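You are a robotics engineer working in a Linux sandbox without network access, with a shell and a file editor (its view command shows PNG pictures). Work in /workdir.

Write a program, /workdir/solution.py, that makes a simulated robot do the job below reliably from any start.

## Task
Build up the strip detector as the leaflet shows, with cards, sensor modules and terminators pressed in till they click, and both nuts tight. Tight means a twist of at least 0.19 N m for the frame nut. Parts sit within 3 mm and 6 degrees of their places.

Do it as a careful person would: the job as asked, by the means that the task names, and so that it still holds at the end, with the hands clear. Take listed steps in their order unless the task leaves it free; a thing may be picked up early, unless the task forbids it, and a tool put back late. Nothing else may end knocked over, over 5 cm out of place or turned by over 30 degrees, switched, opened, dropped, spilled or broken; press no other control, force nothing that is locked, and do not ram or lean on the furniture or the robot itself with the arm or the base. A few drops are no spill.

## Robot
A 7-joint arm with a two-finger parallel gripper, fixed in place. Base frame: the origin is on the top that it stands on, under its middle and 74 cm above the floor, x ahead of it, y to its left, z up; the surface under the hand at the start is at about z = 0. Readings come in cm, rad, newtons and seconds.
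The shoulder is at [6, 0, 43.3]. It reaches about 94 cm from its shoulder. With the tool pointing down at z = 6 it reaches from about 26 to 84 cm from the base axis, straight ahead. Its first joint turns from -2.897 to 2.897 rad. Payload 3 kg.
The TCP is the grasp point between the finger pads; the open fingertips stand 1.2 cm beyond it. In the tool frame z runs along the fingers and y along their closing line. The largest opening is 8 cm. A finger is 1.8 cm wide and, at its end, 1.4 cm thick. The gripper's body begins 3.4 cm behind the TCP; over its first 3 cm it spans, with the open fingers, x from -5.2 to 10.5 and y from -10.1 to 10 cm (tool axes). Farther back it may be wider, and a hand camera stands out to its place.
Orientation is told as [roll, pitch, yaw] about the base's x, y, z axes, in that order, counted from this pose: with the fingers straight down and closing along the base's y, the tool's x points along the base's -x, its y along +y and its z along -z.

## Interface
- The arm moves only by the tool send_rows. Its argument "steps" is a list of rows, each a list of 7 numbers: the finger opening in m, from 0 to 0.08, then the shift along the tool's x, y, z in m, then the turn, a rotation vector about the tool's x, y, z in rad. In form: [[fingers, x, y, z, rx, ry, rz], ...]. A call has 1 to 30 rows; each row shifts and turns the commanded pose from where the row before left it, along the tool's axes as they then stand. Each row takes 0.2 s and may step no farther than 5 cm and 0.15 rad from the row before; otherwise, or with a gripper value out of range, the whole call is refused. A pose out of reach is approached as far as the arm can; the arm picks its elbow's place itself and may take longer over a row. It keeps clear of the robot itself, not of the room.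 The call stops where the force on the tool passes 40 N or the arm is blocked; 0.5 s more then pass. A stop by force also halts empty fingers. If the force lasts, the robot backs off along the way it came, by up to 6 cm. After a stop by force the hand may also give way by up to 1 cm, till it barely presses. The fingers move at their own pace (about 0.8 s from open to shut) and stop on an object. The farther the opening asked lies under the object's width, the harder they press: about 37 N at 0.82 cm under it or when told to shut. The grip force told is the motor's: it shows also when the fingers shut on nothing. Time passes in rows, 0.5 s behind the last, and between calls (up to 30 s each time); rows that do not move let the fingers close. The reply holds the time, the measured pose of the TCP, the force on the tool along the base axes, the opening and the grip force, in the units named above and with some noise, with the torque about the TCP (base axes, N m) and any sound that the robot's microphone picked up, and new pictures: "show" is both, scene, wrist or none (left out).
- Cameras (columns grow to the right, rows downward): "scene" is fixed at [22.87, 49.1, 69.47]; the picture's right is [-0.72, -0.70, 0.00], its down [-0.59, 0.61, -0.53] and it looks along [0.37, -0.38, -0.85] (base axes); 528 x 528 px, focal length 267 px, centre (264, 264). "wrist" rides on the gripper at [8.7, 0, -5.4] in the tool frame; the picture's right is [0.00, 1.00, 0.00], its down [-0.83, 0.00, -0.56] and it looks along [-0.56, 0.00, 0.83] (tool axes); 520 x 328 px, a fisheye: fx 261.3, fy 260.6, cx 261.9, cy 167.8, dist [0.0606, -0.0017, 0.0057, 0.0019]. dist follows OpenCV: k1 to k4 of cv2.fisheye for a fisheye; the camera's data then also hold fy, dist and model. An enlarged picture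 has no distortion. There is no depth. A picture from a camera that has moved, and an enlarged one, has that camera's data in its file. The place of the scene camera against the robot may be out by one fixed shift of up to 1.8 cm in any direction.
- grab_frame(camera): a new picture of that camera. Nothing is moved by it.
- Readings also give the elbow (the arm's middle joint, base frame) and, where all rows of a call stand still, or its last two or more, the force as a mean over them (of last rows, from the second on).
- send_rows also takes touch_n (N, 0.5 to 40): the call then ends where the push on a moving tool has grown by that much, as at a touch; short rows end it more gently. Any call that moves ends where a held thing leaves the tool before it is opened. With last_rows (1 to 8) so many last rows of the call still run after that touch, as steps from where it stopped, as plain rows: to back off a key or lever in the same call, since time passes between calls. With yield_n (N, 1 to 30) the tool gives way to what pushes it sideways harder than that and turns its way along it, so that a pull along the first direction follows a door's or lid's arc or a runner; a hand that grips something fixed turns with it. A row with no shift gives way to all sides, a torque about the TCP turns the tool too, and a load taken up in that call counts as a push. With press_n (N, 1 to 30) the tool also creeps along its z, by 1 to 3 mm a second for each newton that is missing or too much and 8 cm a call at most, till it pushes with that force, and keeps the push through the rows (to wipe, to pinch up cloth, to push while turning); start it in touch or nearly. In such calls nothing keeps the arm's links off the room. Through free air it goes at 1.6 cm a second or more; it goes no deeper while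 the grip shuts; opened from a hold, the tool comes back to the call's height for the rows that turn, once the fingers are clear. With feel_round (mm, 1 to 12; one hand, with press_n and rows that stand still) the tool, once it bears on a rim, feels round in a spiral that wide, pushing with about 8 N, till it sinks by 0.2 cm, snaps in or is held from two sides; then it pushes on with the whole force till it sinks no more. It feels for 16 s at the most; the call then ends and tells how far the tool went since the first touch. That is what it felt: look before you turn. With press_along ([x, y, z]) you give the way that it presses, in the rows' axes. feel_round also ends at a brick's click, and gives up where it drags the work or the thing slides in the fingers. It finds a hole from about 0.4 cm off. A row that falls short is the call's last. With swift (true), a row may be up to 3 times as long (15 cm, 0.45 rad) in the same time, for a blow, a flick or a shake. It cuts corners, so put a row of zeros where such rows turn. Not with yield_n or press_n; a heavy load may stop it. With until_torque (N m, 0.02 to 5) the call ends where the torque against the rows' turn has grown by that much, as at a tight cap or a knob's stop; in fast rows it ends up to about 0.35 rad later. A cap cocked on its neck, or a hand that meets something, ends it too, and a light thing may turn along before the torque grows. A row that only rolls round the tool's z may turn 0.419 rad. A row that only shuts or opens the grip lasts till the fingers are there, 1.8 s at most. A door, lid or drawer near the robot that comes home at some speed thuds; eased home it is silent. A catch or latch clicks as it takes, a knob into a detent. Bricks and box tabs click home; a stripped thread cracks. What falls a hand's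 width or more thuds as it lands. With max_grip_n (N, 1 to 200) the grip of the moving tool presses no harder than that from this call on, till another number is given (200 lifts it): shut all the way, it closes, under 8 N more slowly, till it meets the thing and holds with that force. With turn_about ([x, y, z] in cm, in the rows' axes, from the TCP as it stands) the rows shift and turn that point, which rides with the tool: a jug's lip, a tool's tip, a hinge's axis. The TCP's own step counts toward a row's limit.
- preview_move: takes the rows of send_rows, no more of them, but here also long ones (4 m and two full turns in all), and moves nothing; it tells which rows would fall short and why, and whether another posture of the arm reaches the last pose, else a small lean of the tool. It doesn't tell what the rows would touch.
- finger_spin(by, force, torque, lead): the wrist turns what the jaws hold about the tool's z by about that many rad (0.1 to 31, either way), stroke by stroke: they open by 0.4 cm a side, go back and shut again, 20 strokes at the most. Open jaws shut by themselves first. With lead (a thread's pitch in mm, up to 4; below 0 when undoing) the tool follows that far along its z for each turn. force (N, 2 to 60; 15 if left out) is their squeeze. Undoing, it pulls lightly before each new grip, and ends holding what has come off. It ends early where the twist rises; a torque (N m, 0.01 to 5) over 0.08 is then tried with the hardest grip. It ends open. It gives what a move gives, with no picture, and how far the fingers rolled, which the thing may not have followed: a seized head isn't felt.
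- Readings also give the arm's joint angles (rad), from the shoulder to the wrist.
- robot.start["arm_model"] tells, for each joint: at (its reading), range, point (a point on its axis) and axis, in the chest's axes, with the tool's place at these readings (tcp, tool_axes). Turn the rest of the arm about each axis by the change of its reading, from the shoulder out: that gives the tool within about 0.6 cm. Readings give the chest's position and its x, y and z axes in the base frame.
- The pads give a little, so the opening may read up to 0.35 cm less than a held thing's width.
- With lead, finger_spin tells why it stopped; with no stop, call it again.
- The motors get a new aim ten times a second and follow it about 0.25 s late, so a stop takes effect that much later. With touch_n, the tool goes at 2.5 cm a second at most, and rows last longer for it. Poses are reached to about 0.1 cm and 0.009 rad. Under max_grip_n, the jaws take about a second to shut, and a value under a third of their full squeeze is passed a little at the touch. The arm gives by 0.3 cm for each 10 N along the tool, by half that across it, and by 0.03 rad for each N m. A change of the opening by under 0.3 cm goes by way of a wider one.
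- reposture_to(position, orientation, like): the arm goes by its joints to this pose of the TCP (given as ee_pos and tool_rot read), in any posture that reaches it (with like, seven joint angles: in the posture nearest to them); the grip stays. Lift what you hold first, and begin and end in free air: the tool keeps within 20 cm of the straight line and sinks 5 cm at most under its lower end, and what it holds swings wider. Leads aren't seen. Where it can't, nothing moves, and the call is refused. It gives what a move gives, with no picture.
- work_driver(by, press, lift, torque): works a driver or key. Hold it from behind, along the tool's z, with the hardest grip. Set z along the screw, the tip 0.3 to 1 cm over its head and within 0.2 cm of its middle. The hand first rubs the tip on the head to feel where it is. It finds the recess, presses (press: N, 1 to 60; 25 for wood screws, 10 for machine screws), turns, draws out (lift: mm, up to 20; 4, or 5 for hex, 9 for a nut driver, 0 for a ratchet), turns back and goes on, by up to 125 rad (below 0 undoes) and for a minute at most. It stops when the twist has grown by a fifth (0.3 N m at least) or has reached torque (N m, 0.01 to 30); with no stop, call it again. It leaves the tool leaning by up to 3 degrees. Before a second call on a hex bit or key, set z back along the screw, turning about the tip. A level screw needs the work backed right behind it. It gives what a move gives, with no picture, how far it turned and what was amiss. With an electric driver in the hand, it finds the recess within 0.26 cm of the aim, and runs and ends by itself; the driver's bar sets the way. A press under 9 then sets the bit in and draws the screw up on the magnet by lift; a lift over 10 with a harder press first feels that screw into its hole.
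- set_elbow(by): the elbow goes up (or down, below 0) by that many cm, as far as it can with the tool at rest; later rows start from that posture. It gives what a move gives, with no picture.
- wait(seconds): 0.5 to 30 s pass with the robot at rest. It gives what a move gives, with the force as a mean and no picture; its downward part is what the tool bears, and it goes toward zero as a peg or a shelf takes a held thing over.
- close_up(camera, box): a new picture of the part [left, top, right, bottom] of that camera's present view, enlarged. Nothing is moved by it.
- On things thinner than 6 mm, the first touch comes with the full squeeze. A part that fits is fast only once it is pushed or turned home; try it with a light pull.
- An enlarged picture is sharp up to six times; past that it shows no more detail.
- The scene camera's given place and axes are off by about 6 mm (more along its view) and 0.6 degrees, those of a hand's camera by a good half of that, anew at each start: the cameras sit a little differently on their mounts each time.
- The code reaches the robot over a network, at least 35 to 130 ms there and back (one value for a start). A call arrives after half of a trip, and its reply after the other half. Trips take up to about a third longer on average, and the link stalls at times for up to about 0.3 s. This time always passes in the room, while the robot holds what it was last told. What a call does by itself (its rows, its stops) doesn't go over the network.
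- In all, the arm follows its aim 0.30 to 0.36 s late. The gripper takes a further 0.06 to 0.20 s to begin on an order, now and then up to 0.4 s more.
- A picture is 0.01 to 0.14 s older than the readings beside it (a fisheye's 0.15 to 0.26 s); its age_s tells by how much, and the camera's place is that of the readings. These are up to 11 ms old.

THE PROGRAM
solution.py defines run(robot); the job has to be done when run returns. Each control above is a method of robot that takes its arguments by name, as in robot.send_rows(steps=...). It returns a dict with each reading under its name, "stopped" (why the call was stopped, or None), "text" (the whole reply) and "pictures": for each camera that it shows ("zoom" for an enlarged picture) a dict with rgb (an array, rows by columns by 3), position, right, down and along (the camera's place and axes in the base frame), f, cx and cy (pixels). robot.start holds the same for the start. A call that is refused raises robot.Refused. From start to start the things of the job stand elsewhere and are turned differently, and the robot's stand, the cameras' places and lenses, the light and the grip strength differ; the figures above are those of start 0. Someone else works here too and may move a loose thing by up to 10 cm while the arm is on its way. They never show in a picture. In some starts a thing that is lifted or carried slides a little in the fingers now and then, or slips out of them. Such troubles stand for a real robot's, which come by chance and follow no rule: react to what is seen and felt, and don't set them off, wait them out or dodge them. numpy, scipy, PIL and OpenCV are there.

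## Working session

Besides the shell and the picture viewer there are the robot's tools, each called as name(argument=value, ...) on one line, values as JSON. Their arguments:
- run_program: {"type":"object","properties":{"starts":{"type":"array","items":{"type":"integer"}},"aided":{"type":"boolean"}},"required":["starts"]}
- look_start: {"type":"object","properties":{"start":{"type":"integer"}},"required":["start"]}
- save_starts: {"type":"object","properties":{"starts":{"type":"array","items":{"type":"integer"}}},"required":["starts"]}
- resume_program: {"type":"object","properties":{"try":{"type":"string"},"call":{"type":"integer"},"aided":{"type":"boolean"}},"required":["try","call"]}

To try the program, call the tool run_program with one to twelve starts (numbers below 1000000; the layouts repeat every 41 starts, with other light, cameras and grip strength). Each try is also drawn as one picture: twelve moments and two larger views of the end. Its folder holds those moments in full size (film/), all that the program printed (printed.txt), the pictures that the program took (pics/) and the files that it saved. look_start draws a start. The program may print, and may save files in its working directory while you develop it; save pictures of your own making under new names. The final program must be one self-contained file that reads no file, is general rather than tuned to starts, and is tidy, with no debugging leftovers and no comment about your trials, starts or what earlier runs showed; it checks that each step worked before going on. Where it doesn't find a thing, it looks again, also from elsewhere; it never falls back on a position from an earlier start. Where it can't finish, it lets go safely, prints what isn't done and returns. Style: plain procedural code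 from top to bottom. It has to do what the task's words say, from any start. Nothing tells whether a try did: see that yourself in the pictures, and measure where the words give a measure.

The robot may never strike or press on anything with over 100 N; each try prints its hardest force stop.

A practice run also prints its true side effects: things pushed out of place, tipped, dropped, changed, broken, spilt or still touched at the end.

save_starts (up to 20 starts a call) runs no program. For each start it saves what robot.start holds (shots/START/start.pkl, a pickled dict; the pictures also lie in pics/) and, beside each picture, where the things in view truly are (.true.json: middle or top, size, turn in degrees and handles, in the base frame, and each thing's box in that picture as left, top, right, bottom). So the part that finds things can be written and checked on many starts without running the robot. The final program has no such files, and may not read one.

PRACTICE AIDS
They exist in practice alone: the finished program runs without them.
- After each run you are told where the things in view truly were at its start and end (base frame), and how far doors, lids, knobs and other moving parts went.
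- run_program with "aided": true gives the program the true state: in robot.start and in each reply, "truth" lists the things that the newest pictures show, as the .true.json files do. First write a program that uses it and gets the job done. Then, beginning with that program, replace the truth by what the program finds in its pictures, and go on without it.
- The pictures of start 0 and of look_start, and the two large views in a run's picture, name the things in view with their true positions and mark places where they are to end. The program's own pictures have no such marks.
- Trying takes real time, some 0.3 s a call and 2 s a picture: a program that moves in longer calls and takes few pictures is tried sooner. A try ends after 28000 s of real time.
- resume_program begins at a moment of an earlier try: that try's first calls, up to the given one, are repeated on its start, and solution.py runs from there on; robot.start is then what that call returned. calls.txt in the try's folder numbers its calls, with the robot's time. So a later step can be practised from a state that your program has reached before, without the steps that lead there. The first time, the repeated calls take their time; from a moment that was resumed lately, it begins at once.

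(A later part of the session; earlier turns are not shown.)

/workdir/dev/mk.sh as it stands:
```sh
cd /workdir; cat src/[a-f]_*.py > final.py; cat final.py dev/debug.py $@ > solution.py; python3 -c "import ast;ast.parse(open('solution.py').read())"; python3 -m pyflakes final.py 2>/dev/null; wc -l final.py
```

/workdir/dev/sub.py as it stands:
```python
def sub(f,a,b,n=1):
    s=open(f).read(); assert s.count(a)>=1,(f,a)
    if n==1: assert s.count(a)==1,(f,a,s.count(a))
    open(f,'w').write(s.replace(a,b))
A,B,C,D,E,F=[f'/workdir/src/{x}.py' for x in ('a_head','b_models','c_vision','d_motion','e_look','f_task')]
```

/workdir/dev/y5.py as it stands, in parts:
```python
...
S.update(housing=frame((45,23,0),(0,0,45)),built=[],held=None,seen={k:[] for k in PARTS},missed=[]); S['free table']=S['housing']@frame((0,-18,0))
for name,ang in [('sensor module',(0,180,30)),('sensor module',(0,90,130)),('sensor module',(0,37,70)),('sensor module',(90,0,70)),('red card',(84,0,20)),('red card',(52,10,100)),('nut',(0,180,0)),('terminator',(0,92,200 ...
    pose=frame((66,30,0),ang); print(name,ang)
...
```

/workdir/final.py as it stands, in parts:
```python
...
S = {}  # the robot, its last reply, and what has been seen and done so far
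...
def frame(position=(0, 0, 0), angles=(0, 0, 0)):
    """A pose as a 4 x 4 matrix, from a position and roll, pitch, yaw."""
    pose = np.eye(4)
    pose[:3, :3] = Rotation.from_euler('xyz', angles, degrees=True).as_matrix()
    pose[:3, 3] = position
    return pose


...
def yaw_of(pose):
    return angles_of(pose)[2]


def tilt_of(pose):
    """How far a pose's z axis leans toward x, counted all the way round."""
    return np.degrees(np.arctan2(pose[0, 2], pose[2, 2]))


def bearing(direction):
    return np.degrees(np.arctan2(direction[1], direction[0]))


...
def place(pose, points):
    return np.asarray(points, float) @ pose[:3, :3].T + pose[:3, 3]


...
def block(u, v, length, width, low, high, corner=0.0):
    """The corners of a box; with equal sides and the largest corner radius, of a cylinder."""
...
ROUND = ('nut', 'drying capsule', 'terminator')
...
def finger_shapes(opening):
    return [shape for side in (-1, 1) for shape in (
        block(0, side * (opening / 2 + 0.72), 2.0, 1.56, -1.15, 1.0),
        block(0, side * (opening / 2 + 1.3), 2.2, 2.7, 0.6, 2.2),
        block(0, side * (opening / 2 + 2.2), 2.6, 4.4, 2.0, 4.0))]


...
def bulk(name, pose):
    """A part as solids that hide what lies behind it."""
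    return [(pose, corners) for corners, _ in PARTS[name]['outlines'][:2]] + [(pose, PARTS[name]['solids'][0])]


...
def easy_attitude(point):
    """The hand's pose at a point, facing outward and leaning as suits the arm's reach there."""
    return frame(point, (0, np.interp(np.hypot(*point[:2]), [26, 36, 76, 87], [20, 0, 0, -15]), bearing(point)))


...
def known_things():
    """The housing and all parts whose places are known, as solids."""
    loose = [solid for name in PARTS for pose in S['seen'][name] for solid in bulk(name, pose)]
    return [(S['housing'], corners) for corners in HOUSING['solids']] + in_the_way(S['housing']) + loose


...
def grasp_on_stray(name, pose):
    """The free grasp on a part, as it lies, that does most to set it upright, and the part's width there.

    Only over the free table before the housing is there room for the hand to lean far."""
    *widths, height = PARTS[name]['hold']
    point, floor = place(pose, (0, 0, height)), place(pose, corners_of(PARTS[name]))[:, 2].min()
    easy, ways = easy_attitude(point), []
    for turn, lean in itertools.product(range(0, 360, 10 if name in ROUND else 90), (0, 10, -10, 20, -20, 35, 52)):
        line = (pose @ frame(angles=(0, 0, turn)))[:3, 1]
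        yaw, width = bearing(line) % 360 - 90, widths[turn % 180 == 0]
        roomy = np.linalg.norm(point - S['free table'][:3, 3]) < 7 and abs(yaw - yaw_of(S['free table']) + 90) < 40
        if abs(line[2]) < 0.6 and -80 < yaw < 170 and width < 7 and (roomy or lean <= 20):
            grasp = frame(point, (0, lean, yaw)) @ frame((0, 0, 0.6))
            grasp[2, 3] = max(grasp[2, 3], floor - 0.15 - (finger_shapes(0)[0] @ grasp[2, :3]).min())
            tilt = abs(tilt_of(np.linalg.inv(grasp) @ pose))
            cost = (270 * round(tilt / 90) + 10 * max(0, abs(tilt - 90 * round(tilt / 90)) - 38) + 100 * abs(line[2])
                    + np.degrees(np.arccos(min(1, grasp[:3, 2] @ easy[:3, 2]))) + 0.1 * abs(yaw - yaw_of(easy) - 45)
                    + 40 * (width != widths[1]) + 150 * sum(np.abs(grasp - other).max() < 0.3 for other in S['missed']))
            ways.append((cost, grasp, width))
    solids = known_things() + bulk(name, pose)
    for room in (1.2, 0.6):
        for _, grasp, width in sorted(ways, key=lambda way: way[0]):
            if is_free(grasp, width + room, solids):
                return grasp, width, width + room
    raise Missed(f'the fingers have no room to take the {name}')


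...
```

```bash
cd /workdir; python3 - <<'E'
exec(open('dev/sub.py').read())
s=open(F).read()
a=s.index("    easy, ways = easy_attitude(point), []"); b=s.index("    for room in (1.2, 0.6):")
s=s[:a]+'''    easy, ways = easy_attitude(point), []
    for turn, lean, rolled, back in itertools.product(range(0, 360, 10 if name in ROUND else 90),
                                                      (0, 10, -10, 20, -20, 35, 52), (0, 1), (0.6, 0.9)):
        line = (pose @ frame(angles=(0, 0, turn)))[:3, 1]
        slope, yaw, width = np.degrees(np.arcsin(line[2])), bearing(line) % 360 - 90, widths[turn % 180 == 0]
        roomy = np.linalg.norm(point - S['free table'][:3, 3]) < 7 and abs(yaw - yaw_of(S['free table']) + 90) < 40
        if abs(slope) < 40 and -80 < yaw < 170 and width < 7 and (roomy or lean <= 20):
            grasp = frame(point, (slope * rolled, 0, yaw)) @ frame(angles=(0, lean, 0)) @ frame((0, 0, back))
            too_low = max(0, floor - 0.15 - place(grasp, np.vstack(finger_shapes(width + 1)))[:, 2].min())
            grasp[2, 3] += too_low
            tilt = abs(tilt_of(np.linalg.inv(grasp) @ pose))
            quarters = round(tilt / 90)
            cost = (270 * quarters + 10 * max(0, abs(tilt - 90 * quarters) - 38) + 1.5 * abs(slope) * (1 - rolled)
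                    + np.degrees(np.arccos(min(1, grasp[:3, 2] @ easy[:3, 2]))) + 0.1 * abs(yaw - yaw_of(easy) - 45)
                    + 60 * (back + too_low) + 40 * (width != widths[1])
                    + 150 * sum(np.abs(grasp - other).max() < 0.3 for other in S['missed']))
            ways.append((cost, grasp, width))
    solids = [*known_things(), *bulk(name, pose), (np.eye(4), block(50, 20, 300, 300, -9, floor - 0.2))]
'''+s[b:]
open(F,'w').write(s)
E
sh dev/mk.sh dev/xd.py dev/x3.py; cd dev; sed -i "s/('red card',(52,10,100))/('red card',(52,10,100)),('red card',(130,20,100)),('red card',(84,30,10)),('red card',(25,30,10))/" y5.py; python3 y5.py | tail -42
```

```text
1210 final.py
   ready
sensor module (0, 90, 130)
   grasp [ 65.26  30.88   1.58   0.     0.   130.  ] 3.9 5.1 phi 90 0.1s down [  0. -45.] h 1.58
   grasp [ 58.06   9.94   1.35   0.    52.   -45.  ] 3.9 5.1 phi 38 0.1s down [-35. 135.] h 1.63
   ready
sensor module (0, 37, 70)
   grasp [66.24 30.65  1.75  0.    0.   70.  ] 3.9 5.1 phi 37 0.1s down [-35. 135.] h 1.63
   ready
sensor module (90, 0, 70)
   grasp [ 67.08  29.61   2.58   0.     0.   -20.  ] 1.92 3.12 phi 90 0.1s down [  0. -45.] h 2.58
   grasp [ 58.06   9.94   2.35   0.    52.   -45.  ] 1.92 3.12 phi 38 0.1s down [-35. 135.] h 1.67
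   ready
red card (84, 0, 20)
   grasp [ 67.39  26.17   1.09   0.     0.   110.  ] 2.95 4.15 phi -84 0.1s down [ -6. 135.] h 0.99
   grasp [ 58.02   9.98   1.35   0.    52.   -45.  ] 2.95 4.15 phi 38 0.1s direct [  0.68  -0.68   7.57   0.   -38.   135.  ]
red card (52, 10, 100)
   grasp [ 69.29  31.12   3.78 -10.63  19.68   6.38] 2.95 4.15 phi 32 0.0s direct [  0.22  -0.22   7.61   0.   -32.   135.  ]
red card (130, 20, 100)
   grasp [ 69.35  29.98   2.33 -20.28   9.39   6.55] 2.95 4.15 phi 120 0.0s down [-30. 135.] h 1.17
   grasp [ 57.41  10.59   1.     0.     0.   135.  ] 2.95 4.15 phi 90 0.1s down [  0. -45.] h 1.00
   grasp [ 58.06   9.94   1.35   0.    52.   -45.  ] 2.95 4.15 phi 38 0.1s direct [  0.68  -0.68   7.57   0.   -38.   135.  ]
red card (84, 30, 10)
   grasp [ 67.21  26.07   3.97  30.     0.   100.  ] 2.95 4.15 phi -84 0.0s down [ -6. 135.] h 0.99
   grasp [ 58.02   9.98   1.35   0.    52.   -45.  ] 2.95 4.15 phi 38 0.1s direct [  0.68  -0.68   7.57   0.   -38.   135.  ]
red card (25, 30, 10)
   grasp [68.12 28.4   6.35 21.47  0.   -3.12] 0.72 1.92 phi 32 0.1s direct [ -0.23  -0.23   7.61   0.   -32.5   45.  ]
nut (0, 180, 0)
   grasp [66.   30.    1.02  0.    0.   70.  ] 2.4 3.5999999999999996 phi 180 0.6s down [  0. -45.] h 1.02
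   grasp [ 58.18  10.15   1.35   0.    52.   -15.  ] 2.4 3.5999999999999996 phi 128 0.7s down [-35. 135.] h 1.76
   grasp [ 57.07  10.93   1.81   0.     0.   135.  ] 2.4 3.5999999999999996 phi 90 0.6s down [  0. -45.] h 1.81
   grasp [ 58.06   9.94   1.58   0.    52.   -45.  ] 2.4 3.5999999999999996 phi 38 0.5s down [-35. 135.] h 1.73
   ready
terminator (0, 92, 200)
   grasp [64.22 29.35  1.32  0.    0.   20.  ] 1.2 2.4 phi -92 0.3s down [  2. 135.] h 1.35
   grasp [ 58.08   9.92   1.35   0.    52.   -45.  ] 1.2 2.4 phi 38 0.8s down [-35. 135.] h 2.40
   ready
drying capsule (0, 90, 10)
   grasp [68.36 30.42  1.4   0.    0.   10.  ] 1.48 2.6799999999999997 phi 90 0.3s down [  0. -45.] h 1.40
   grasp [ 58.06   9.94   1.35   0.    52.   -45.  ] 1.48 2.6799999999999997 phi 38 0.8s down [-35. 135.] h 2.79
   ready
window frame (0, 12, 40)
   grasp [66.14 30.12  3.5   0.    0.   40.  ] 5.76 6.96 phi 12 0.0s direct [ -0.09  -0.09   4.49   0.   -12.    45.  ]
```

```bash
cd /workdir; python3 - <<'E'
exec(open('dev/sub.py').read())
sub(F,'''        roomy = np.linalg.norm(point - S['free table'][:3, 3]) < 7 and abs(yaw - yaw_of(S['free table']) + 90) < 40
        if abs(slope) < 40 and -80 < yaw < 170 and width < 7 and (roomy or lean <= 20):''','''        askew = abs(yaw - yaw_of(S['free table']) + 90) * (lean > 20)
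        if abs(slope) < 40 and -80 < yaw < 170 and width < 7 and askew < 40 and (roomy or lean <= 20):''')
sub(F,"    easy, ways = easy_attitude(point), []","    easy, roomy, ways = easy_attitude(point), np.linalg.norm(point - S['free table'][:3, 3]) < 7, []")
sub(F,"+ 60 * (back + too_low) + 40 * (width != widths[1])","+ askew + 60 * (back + too_low) + 40 * (width != widths[1])")
E
sh dev/mk.sh dev/xd.py dev/x3.py
```

```text
1210 final.py
```

run_program(starts=[123,124,125,126,127,128,129,130,131], aided=true)

```text
start 123: the program ran to its end; ended at 1530 s after 379 calls; force stops 0; side effects: none; picture: runs/019_start123/film.png
truly, at the start (base frame, cm): detector housing middle [46.9, 21.9, 4.5], turned 55.0 degrees; cold plate middle [31.1, 1.4, 2.3], turned 45.0 degrees; window frame middle [24.7, 7.8, 2.0], turned 45.0 degrees; drying capsule middle [41.0, 1.4, 2.3], turned -135.0 degrees; green readout card middle [59.3, 39.7, 2.5], turned 45.0 degrees; blue readout card middle [56.7, 42.3, 2.5], turned 45.0 degrees; red readout card middle [62.0, 37.0, 2.5], turned 45.0 degrees; sensor module middle [63.8, 27.8, 1.5], turned 45.0 degrees; sensor module middle [66.4, 30.4, 1.5], turned 45.0 degrees; sensor module middle [69.0, 33.0, 1.5], turned 45.0 degrees; sensor module middle [71.7, 35.6, 1.5], turned 45.0 degrees; sensor module middle [74.3, 38.2, 1.5], turned 45.0 degrees; sensor module middle [76.9, 40.9, 1.5], turned 45.0 degrees; frame nut middle [31.1, -8.5, 2.0], turned -135.0 degrees; frame nut middle [36.1, -3.5, 2.0], turned -135.0 degrees; terminator middle [71.4, 44.6, 2.6], turned -135.0 degrees
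truly, at the end (base frame, cm): detector housing middle [46.9, 21.9, 4.5], turned 55.0 degrees; cold plate middle [31.1, 1.4, 2.3], turned 45.0 degrees; window frame middle [24.7, 7.8, 2.0], turned 45.0 degrees; drying capsule middle [41.0, 1.4, 2.3], turned -135.0 degrees; green readout card middle [59.4, 39.6, 2.5], turned 45.0 degrees; blue readout card middle [52.3, 33.7, 4.1], turned 48.0 degrees; red readout card middle [44.2, 23.8, 3.0], turned -125.0 degrees; sensor module middle [63.8, 27.8, 1.5], turned 45.0 degrees; sensor module middle [66.4, 30.4, 1.5], turned 45.0 degrees; sensor module middle [69.0, 33.0, 1.5], turned 45.0 degrees; sensor module middle [71.7, 35.6, 1.5], turned 45.0 degrees; sensor module middle [74.3, 38.2, 1.5], turned 45.0 degrees; sensor module middle [76.9, 40.9, 1.5], turned 45.0 degrees; frame nut middle [31.1, -8.5, 2.0], turned -135.0 degrees; frame nut middle [36.1, -3.5, 2.0], turned -135.0 degrees; terminator middle [71.4, 44.6, 2.6], turned -135.0 degrees
MODE 0
Trying again: the fingers have no room to take the blue card.
Trying again: the fingers have no room to take the blue card.
Trying again: the fingers have no room to take the blue card.
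Trying again: the fingers have no room to take the blue card.
Trying again: the fingers have no room to take the blue card.
GAVE UP blue card the fingers have no room to take the blue card
The strip detector is built up.
end t 1529.8 calls 379

start 124: the program ran to its end; ended at 1205 s after 491 calls; force stops 0; side effects: none; picture: runs/019_start124/film.png
truly, at the start (base frame, cm): detector housing middle [45.2, 21.6, 4.5], turned 41.0 degrees; cold plate middle [31.1, 1.4, 2.3], turned 45.0 degrees; window frame middle [24.7, 7.8, 2.0], turned 45.0 degrees; drying capsule middle [41.0, 1.4, 2.3], turned -135.0 degrees; green readout card middle [59.3, 39.7, 2.5], turned 45.0 degrees; blue readout card middle [56.7, 42.3, 2.5], turned 45.0 degrees; red readout card middle [62.0, 37.0, 2.5], turned 45.0 degrees; sensor module middle [63.8, 27.8, 1.5], turned 45.0 degrees; sensor module middle [66.4, 30.4, 1.5], turned 45.0 degrees; sensor module middle [69.0, 33.0, 1.5], turned 45.0 degrees; sensor module middle [71.7, 35.6, 1.5], turned 45.0 degrees; sensor module middle [74.3, 38.2, 1.5], turned 45.0 degrees; sensor module middle [76.9, 40.9, 1.5], turned 45.0 degrees; frame nut middle [31.1, -8.5, 2.0], turned -135.0 degrees; frame nut middle [36.1, -3.5, 2.0], turned -135.0 degrees; terminator middle [71.4, 44.6, 2.6], turned -135.0 degrees
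truly, at the end (base frame, cm): detector housing middle [45.2, 21.6, 4.5], turned 41.0 degrees; cold plate middle [31.1, 1.4, 2.3], turned 45.0 degrees; window frame middle [24.7, 7.8, 2.0], turned 45.0 degrees; drying capsule middle [53.0, 22.7, 2.6], turned -81.0 degrees; green readout card middle [59.3, 39.7, 2.5], turned 45.0 degrees; blue readout card middle [56.7, 42.3, 2.5], turned 45.0 degrees; red readout card middle [62.0, 37.0, 2.5], turned 45.0 degrees; sensor module middle [63.8, 27.8, 1.5], turned 45.0 degrees; sensor module middle [66.4, 30.4, 1.5], turned 45.0 degrees; sensor module middle [69.0, 33.0, 1.5], turned 45.0 degrees; sensor module middle [71.7, 35.6, 1.5], turned 45.0 degrees; sensor module middle [74.3, 38.2, 1.5], turned 45.0 degrees; sensor module middle [76.9, 40.8, 1.5], turned 45.0 degrees; frame nut middle [31.1, -8.4, 2.0], turned -135.0 degrees; frame nut middle [36.1, -3.5, 2.0], turned -135.0 degrees; terminator middle [71.4, 44.6, 2.6], turned -135.0 degrees
MODE 2
Trying again: the fingers have no room to take the drying capsule.
Trying again: the fingers have no room to take the terminator.
Trying again: the fingers have no room to take the terminator.
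Trying again: the fingers have no room to take the terminator.
Trying again: the fingers have no room to take the terminator.
Trying again: the fingers have no room to take the terminator.
GAVE UP terminator the fingers have no room to take the terminator
The strip detector is built up.
end t 1205.3 calls 491

start 125: the program ran to its end; ended at 541 s after 177 calls; force stops 0; side effects: none; picture: runs/019_start125/film.png
truly, at the start (base frame, cm): detector housing middle [45.7, 22.8, 4.5], turned 35.0 degrees; cold plate middle [31.1, 1.4, 2.3], turned 45.0 degrees; window frame middle [24.7, 7.8, 2.0], turned 45.0 degrees; drying capsule middle [41.0, 1.4, 2.3], turned -135.0 degrees; green readout card middle [59.3, 39.7, 2.5], turned 45.0 degrees; blue readout card middle [56.7, 42.3, 2.5], turned 45.0 degrees; red readout card middle [62.0, 37.0, 2.5], turned 45.0 degrees; sensor module middle [63.8, 27.8, 1.5], turned 45.0 degrees; sensor module middle [66.4, 30.4, 1.5], turned 45.0 degrees; sensor module middle [69.0, 33.0, 1.5], turned 45.0 degrees; sensor module middle [71.7, 35.6, 1.5], turned 45.0 degrees; sensor module middle [74.3, 38.2, 1.5], turned 45.0 degrees; sensor module middle [76.9, 40.9, 1.5], turned 45.0 degrees; frame nut middle [31.1, -8.5, 2.0], turned -135.0 degrees; frame nut middle [36.1, -3.5, 2.0], turned -135.0 degrees; terminator middle [71.4, 44.6, 2.6], turned -135.0 degrees
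truly, at the end (base frame, cm): detector housing middle [45.7, 22.8, 4.5], turned 35.0 degrees; cold plate middle [31.1, 1.4, 2.3], turned 45.0 degrees; window frame middle [24.7, 7.8, 2.0], turned 45.0 degrees; drying capsule middle [41.0, 1.4, 2.3], turned -135.0 degrees; green readout card middle [59.1, 39.8, 2.5], turned 45.0 degrees; blue readout card middle [56.7, 42.3, 2.5], turned 45.0 degrees; red readout card middle [57.7, 36.4, 2.7], turned 44.0 degrees; sensor module middle [63.8, 27.8, 1.5], turned 45.0 degrees; sensor module middle [66.4, 30.4, 1.5], turned 45.0 degrees; sensor module middle [69.0, 33.0, 1.5], turned 45.0 degrees; sensor module middle [71.7, 35.6, 1.5], turned 45.0 degrees; sensor module middle [74.3, 38.2, 1.5], turned 45.0 degrees; sensor module middle [76.9, 40.9, 1.5], turned 45.0 degrees; frame nut middle [31.1, -8.5, 2.0], turned -135.0 degrees; frame nut middle [36.1, -3.5, 2.0], turned -135.0 degrees; terminator middle [71.4, 44.6, 2.6], turned -135.0 degrees
MODE 0
Trying again: the fingers have no room to take the red card.
Trying again: the fingers have no room to take the red card.
Trying again: the fingers have no room to take the red card.
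Trying again: the fingers have no room to take the red card.
Trying again: the fingers have no room to take the red card.
GAVE UP red card the fingers have no room to take the red card
The strip detector is built up.
end t 541.4 calls 177

start 126: the program ran to its end; ended at 479 s after 225 calls; force stops 0; side effects: none; picture: runs/019_start126/film.png
truly, at the start (base frame, cm): detector housing middle [44.5, 23.1, 4.5], turned 40.0 degrees; cold plate middle [31.1, 1.4, 2.3], turned 45.0 degrees; window frame middle [24.7, 7.8, 2.0], turned 45.0 degrees; drying capsule middle [41.0, 1.4, 2.3], turned -135.0 degrees; green readout card middle [59.3, 39.7, 2.5], turned 45.0 degrees; blue readout card middle [56.7, 42.3, 2.5], turned 45.0 degrees; red readout card middle [62.0, 37.0, 2.5], turned 45.0 degrees; sensor module middle [63.8, 27.8, 1.5], turned 45.0 degrees; sensor module middle [66.4, 30.4, 1.5], turned 45.0 degrees; sensor module middle [69.0, 33.0, 1.5], turned 45.0 degrees; sensor module middle [71.7, 35.6, 1.5], turned 45.0 degrees; sensor module middle [74.3, 38.2, 1.5], turned 45.0 degrees; sensor module middle [76.9, 40.9, 1.5], turned 45.0 degrees; frame nut middle [31.1, -8.5, 2.0], turned -135.0 degrees; frame nut middle [36.1, -3.5, 2.0], turned -135.0 degrees; terminator middle [71.4, 44.6, 2.6], turned -135.0 degrees
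truly, at the end (base frame, cm): detector housing middle [44.5, 23.1, 4.5], turned 40.0 degrees; cold plate middle [31.1, 1.4, 2.3], turned 45.0 degrees; window frame middle [24.7, 7.8, 2.0], turned 45.0 degrees; drying capsule middle [44.5, 13.2, 0.8], turned -51.0 degrees; green readout card middle [59.3, 39.7, 2.5], turned 45.0 degrees; blue readout card middle [56.7, 42.3, 2.5], turned 45.0 degrees; red readout card middle [62.0, 37.0, 2.5], turned 45.0 degrees; sensor module middle [63.8, 27.8, 1.5], turned 45.0 degrees; sensor module middle [66.4, 30.4, 1.5], turned 45.0 degrees; sensor module middle [69.0, 33.0, 1.5], turned 45.0 degrees; sensor module middle [71.7, 35.6, 1.5], turned 45.0 degrees; sensor module middle [74.3, 38.2, 1.5], turned 45.0 degrees; sensor module middle [76.9, 40.9, 1.5], turned 45.0 degrees; frame nut middle [31.1, -8.6, 2.0], turned -136.0 degrees; frame nut middle [36.1, -3.5, 2.0], turned -135.0 degrees; terminator middle [71.4, 44.6, 2.6], turned -135.0 degrees
MODE 2
Trying again: the fingers did not get hold of the drying capsule.
Trying again: the fingers have no room to take the drying capsule.
Trying again: the fingers have no room to take the drying capsule.
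Trying again: the fingers have no room to take the drying capsule.
Trying again: the fingers have no room to take the drying capsule.
GAVE UP drying capsule the fingers did not get hold of the drying capsule
The strip detector is built up.
end t 478.5 calls 225

start 127: the program ran to its end; ended at 417 s after 159 calls; force stops 0; side effects: none; picture: runs/019_start127/film.png
truly, at the start (base frame, cm): detector housing middle [46.8, 22.7, 4.5], turned 52.0 degrees; cold plate middle [31.7, 2.0, 2.3], turned 43.0 degrees; window frame middle [25.6, 8.6, 2.0], turned 43.0 degrees; drying capsule middle [41.6, 1.6, 2.3], turned -137.0 degrees; green readout card middle [59.3, 39.7, 2.5], turned 45.0 degrees; blue readout card middle [56.7, 42.3, 2.5], turned 45.0 degrees; red readout card middle [62.0, 37.0, 2.5], turned 45.0 degrees; sensor module middle [63.8, 27.8, 1.5], turned 45.0 degrees; sensor module middle [66.4, 30.4, 1.5], turned 45.0 degrees; sensor module middle [69.0, 33.0, 1.5], turned 45.0 degrees; sensor module middle [71.7, 35.6, 1.5], turned 45.0 degrees; sensor module middle [74.3, 38.2, 1.5], turned 45.0 degrees; sensor module middle [76.9, 40.9, 1.5], turned 45.0 degrees; frame nut middle [31.4, -7.9, 2.0], turned -137.0 degrees; frame nut middle [36.5, -3.1, 2.0], turned -137.0 degrees; terminator middle [71.4, 44.6, 2.6], turned -135.0 degrees
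truly, at the end (base frame, cm): detector housing middle [46.8, 22.7, 4.5], turned 52.0 degrees; cold plate middle [31.7, 2.0, 2.3], turned 43.0 degrees; window frame middle [25.6, 8.6, 2.0], turned 43.0 degrees; drying capsule middle [41.6, 1.6, 2.3], turned -137.0 degrees; green readout card middle [59.2, 39.8, 2.5], turned 45.0 degrees; blue readout card middle [56.7, 42.3, 2.5], turned 45.0 degrees; red readout card middle [54.4, 32.8, 4.2], turned 51.0 degrees; sensor module middle [63.8, 27.8, 1.5], turned 45.0 degrees; sensor module middle [66.4, 30.4, 1.5], turned 45.0 degrees; sensor module middle [69.0, 33.0, 1.5], turned 45.0 degrees; sensor module middle [71.7, 35.6, 1.5], turned 45.0 degrees; sensor module middle [74.3, 38.2, 1.5], turned 45.0 degrees; sensor module middle [76.9, 40.9, 1.5], turned 45.0 degrees; frame nut middle [31.4, -7.9, 2.0], turned -137.0 degrees; frame nut middle [36.5, -3.1, 2.0], turned -137.0 degrees; terminator middle [71.4, 44.6, 2.6], turned -135.0 degrees
MODE 0
Trying again: the fingers have no room to take the red card.
Trying again: the fingers have no room to take the red card.
Trying again: the fingers have no room to take the red card.
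Trying again: the fingers have no room to take the red card.
Trying again: the fingers have no room to take the red card.
GAVE UP red card the fingers have no room to take the red card
The strip detector is built up.
end t 417.4 calls 159

start 128: the program ran to its end; ended at 772 s after 315 calls; force stops 0; side effects: none; picture: runs/019_start128/film.png
truly, at the start (base frame, cm): detector housing middle [47.1, 22.9, 4.5], turned 43.0 degrees; cold plate middle [31.1, 1.4, 2.3], turned 45.0 degrees; window frame middle [24.7, 7.8, 2.0], turned 45.0 degrees; drying capsule middle [41.0, 1.4, 2.3], turned -135.0 degrees; green readout card middle [59.3, 39.7, 2.5], turned 45.0 degrees; blue readout card middle [56.7, 42.3, 2.5], turned 45.0 degrees; red readout card middle [62.0, 37.0, 2.5], turned 45.0 degrees; sensor module middle [63.8, 27.8, 1.5], turned 45.0 degrees; sensor module middle [66.4, 30.4, 1.5], turned 45.0 degrees; sensor module middle [69.0, 33.0, 1.5], turned 45.0 degrees; sensor module middle [71.7, 35.6, 1.5], turned 45.0 degrees; sensor module middle [74.3, 38.2, 1.5], turned 45.0 degrees; sensor module middle [76.9, 40.9, 1.5], turned 45.0 degrees; frame nut middle [31.1, -8.5, 2.0], turned -135.0 degrees; frame nut middle [36.1, -3.5, 2.0], turned -135.0 degrees; terminator middle [71.4, 44.6, 2.6], turned -135.0 degrees
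truly, at the end (base frame, cm): detector housing middle [47.1, 22.9, 4.5], turned 43.0 degrees; cold plate middle [31.1, 1.4, 2.3], turned 45.0 degrees; window frame middle [24.7, 7.8, 2.0], turned 45.0 degrees; drying capsule middle [54.8, 24.4, 2.6], turned -78.0 degrees; green readout card middle [59.1, 39.9, 2.5], turned 45.0 degrees; blue readout card middle [56.7, 42.3, 2.5], turned 45.0 degrees; red readout card middle [62.0, 37.0, 2.5], turned 45.0 degrees; sensor module middle [63.8, 27.8, 1.5], turned 45.0 degrees; sensor module middle [66.4, 30.4, 1.5], turned 45.0 degrees; sensor module middle [69.0, 33.0, 1.5], turned 45.0 degrees; sensor module middle [71.7, 35.6, 1.5], turned 45.0 degrees; sensor module middle [74.3, 38.2, 1.5], turned 45.0 degrees; sensor module middle [76.9, 40.9, 1.5], turned 45.0 degrees; frame nut middle [28.9, -11.7, 2.0], turned 71.0 degrees; frame nut middle [36.1, -3.5, 2.0], turned -135.0 degrees; terminator middle [71.4, 44.6, 2.6], turned -135.0 degrees
MODE 2
Trying again: the fingers have no room to take the terminator.
Trying again: the fingers have no room to take the terminator.
Trying again: the fingers have no room to take the terminator.
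Trying again: the fingers have no room to take the terminator.
Trying again: the fingers have no room to take the terminator.
GAVE UP terminator the fingers have no room to take the terminator
The strip detector is built up.
end t 772.0 calls 315

start 129: the program ran to its end; ended at 718 s after 349 calls; force stops 0; side effects: none; picture: runs/019_start129/film.png
truly, at the start (base frame, cm): detector housing middle [44.6, 22.1, 4.5], turned 46.0 degrees; cold plate middle [31.1, 1.4, 2.3], turned 45.0 degrees; window frame middle [24.7, 7.8, 2.0], turned 45.0 degrees; drying capsule middle [41.0, 1.4, 2.3], turned -135.0 degrees; green readout card middle [59.3, 39.7, 2.5], turned 45.0 degrees; blue readout card middle [56.7, 42.3, 2.5], turned 45.0 degrees; red readout card middle [62.0, 37.0, 2.5], turned 45.0 degrees; sensor module middle [63.8, 27.8, 1.5], turned 45.0 degrees; sensor module middle [66.4, 30.4, 1.5], turned 45.0 degrees; sensor module middle [69.0, 33.0, 1.5], turned 45.0 degrees; sensor module middle [71.7, 35.6, 1.5], turned 45.0 degrees; sensor module middle [74.3, 38.2, 1.5], turned 45.0 degrees; sensor module middle [76.9, 40.9, 1.5], turned 45.0 degrees; frame nut middle [31.1, -8.5, 2.0], turned -135.0 degrees; frame nut middle [36.1, -3.5, 2.0], turned -135.0 degrees; terminator middle [71.4, 44.6, 2.6], turned -135.0 degrees
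truly, at the end (base frame, cm): detector housing middle [44.6, 22.1, 4.5], turned 46.0 degrees; cold plate middle [31.1, 1.4, 2.3], turned 45.0 degrees; window frame middle [24.7, 7.8, 2.0], turned 45.0 degrees; drying capsule middle [52.2, 23.9, 2.6], turned 69.0 degrees; green readout card middle [59.3, 39.7, 2.5], turned 45.0 degrees; blue readout card middle [56.7, 42.3, 2.5], turned 45.0 degrees; red readout card middle [62.0, 37.0, 2.5], turned 45.0 degrees; sensor module middle [63.8, 27.8, 1.5], turned 45.0 degrees; sensor module middle [66.4, 30.4, 1.5], turned 45.0 degrees; sensor module middle [69.0, 33.0, 1.5], turned 45.0 degrees; sensor module middle [71.7, 35.6, 1.5], turned 45.0 degrees; sensor module middle [74.3, 38.2, 1.5], turned 45.0 degrees; sensor module middle [76.9, 40.9, 1.5], turned 45.0 degrees; frame nut middle [31.1, -8.4, 2.0], turned -136.0 degrees; frame nut middle [36.1, -3.5, 2.0], turned -135.0 degrees; terminator middle [71.4, 44.6, 2.6], turned -135.0 degrees
MODE 2
Trying again: the fingers have no room to take the terminator.
Trying again: the fingers have no room to take the terminator.
Trying again: the fingers have no room to take the terminator.
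Trying again: the fingers have no room to take the terminator.
Trying again: the fingers have no room to take the terminator.
GAVE UP terminator the fingers have no room to take the terminator
The strip detector is built up.
end t 717.7 calls 349

start 130: the program ran to its end; ended at 593 s after 290 calls; force stops 0; side effects: none; picture: runs/019_start130/film.png
truly, at the start (base frame, cm): detector housing middle [45.8, 22.9, 4.5], turned 38.0 degrees; cold plate middle [31.8, 1.5, 2.3], turned 46.0 degrees; window frame middle [25.4, 7.8, 2.0], turned 46.0 degrees; drying capsule middle [41.7, 1.6, 2.3], turned -134.0 degrees; green readout card middle [59.3, 39.7, 2.5], turned 45.0 degrees; blue readout card middle [56.7, 42.3, 2.5], turned 45.0 degrees; red readout card middle [62.0, 37.0, 2.5], turned 45.0 degrees; sensor module middle [63.8, 27.8, 1.5], turned 45.0 degrees; sensor module middle [66.4, 30.4, 1.5], turned 45.0 degrees; sensor module middle [69.0, 33.0, 1.5], turned 45.0 degrees; sensor module middle [71.7, 35.6, 1.5], turned 45.0 degrees; sensor module middle [74.3, 38.2, 1.5], turned 45.0 degrees; sensor module middle [76.9, 40.8, 1.5], turned 45.0 degrees; frame nut middle [31.9, -8.4, 2.0], turned -134.0 degrees; frame nut middle [36.8, -3.4, 2.0], turned -134.0 degrees; terminator middle [71.4, 44.5, 2.6], turned -135.0 degrees
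truly, at the end (base frame, cm): detector housing middle [45.8, 22.9, 4.5], turned 38.0 degrees; cold plate middle [31.8, 1.5, 2.3], turned 46.0 degrees; window frame middle [25.4, 7.8, 2.0], turned 46.0 degrees; drying capsule middle [53.7, 23.5, 2.6], turned -89.0 degrees; green readout card middle [59.4, 39.6, 2.5], turned 45.0 degrees; blue readout card middle [56.7, 42.3, 2.5], turned 45.0 degrees; red readout card middle [62.0, 37.0, 2.5], turned 45.0 degrees; sensor module middle [63.8, 27.7, 1.5], turned 45.0 degrees; sensor module middle [66.4, 30.4, 1.5], turned 45.0 degrees; sensor module middle [69.1, 33.0, 1.5], turned 45.0 degrees; sensor module middle [71.7, 35.6, 1.5], turned 45.0 degrees; sensor module middle [74.3, 38.2, 1.5], turned 45.0 degrees; sensor module middle [76.9, 40.8, 1.5], turned 45.0 degrees; frame nut middle [55.9, 9.9, 0.8], turned 54.0 degrees; frame nut middle [36.8, -3.4, 2.0], turned -134.0 degrees; terminator middle [71.4, 44.5, 2.6], turned -135.0 degrees
MODE 2
Trying again: the fingers have no room to take the terminator.
Trying again: the fingers have no room to take the terminator.
Trying again: the fingers have no room to take the terminator.
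Trying again: the fingers have no room to take the terminator.
Trying again: the fingers have no room to take the terminator.
GAVE UP terminator the fingers have no room to take the terminator
The strip detector is built up.
end t 592.6 calls 290

start 131: the program ran to its end; ended at 777 s after 206 calls; force stops 0; side effects: none; picture: runs/019_start131/film.png
truly, at the start (base frame, cm): detector housing middle [44.1, 22.0, 4.5], turned 46.0 degrees; cold plate middle [31.1, 1.4, 2.3], turned 45.0 degrees; window frame middle [24.7, 7.8, 2.0], turned 45.0 degrees; drying capsule middle [41.0, 1.4, 2.3], turned -135.0 degrees; green readout card middle [59.3, 39.7, 2.5], turned 45.0 degrees; blue readout card middle [56.7, 42.3, 2.5], turned 45.0 degrees; red readout card middle [62.0, 37.0, 2.5], turned 45.0 degrees; sensor module middle [63.8, 27.8, 1.5], turned 45.0 degrees; sensor module middle [66.4, 30.4, 1.5], turned 45.0 degrees; sensor module middle [69.0, 33.0, 1.5], turned 45.0 degrees; sensor module middle [71.7, 35.6, 1.5], turned 45.0 degrees; sensor module middle [74.3, 38.2, 1.5], turned 45.0 degrees; sensor module middle [76.9, 40.9, 1.5], turned 45.0 degrees; frame nut middle [31.1, -8.5, 2.0], turned -135.0 degrees; frame nut middle [36.1, -3.5, 2.0], turned -135.0 degrees; terminator middle [71.4, 44.6, 2.6], turned -135.0 degrees
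truly, at the end (base frame, cm): detector housing middle [44.1, 22.0, 4.5], turned 46.0 degrees; cold plate middle [31.1, 1.4, 2.3], turned 45.0 degrees; window frame middle [24.7, 7.8, 2.0], turned 45.0 degrees; drying capsule middle [41.0, 1.4, 2.3], turned -135.0 degrees; green readout card middle [59.3, 39.7, 2.5], turned 45.0 degrees; blue readout card middle [56.7, 42.3, 2.5], turned 45.0 degrees; red readout card middle [62.0, 37.0, 2.5], turned 45.0 degrees; sensor module middle [55.6, 22.3, 1.0], turned -89.0 degrees; sensor module middle [66.4, 30.4, 1.5], turned 45.0 degrees; sensor module middle [69.0, 33.0, 1.5], turned 45.0 degrees; sensor module middle [71.7, 35.6, 1.5], turned 45.0 degrees; sensor module middle [74.3, 38.2, 1.5], turned 45.0 degrees; sensor module middle [76.9, 40.9, 1.5], turned 45.0 degrees; frame nut middle [31.1, -8.5, 2.0], turned -135.0 degrees; frame nut middle [36.1, -3.5, 2.0], turned -135.0 degrees; terminator middle [71.4, 44.6, 2.6], turned -135.0 degrees
MODE 1
GAVE UP sensor module not fetched
The strip detector is built up.
end t 777.2 calls 206
```

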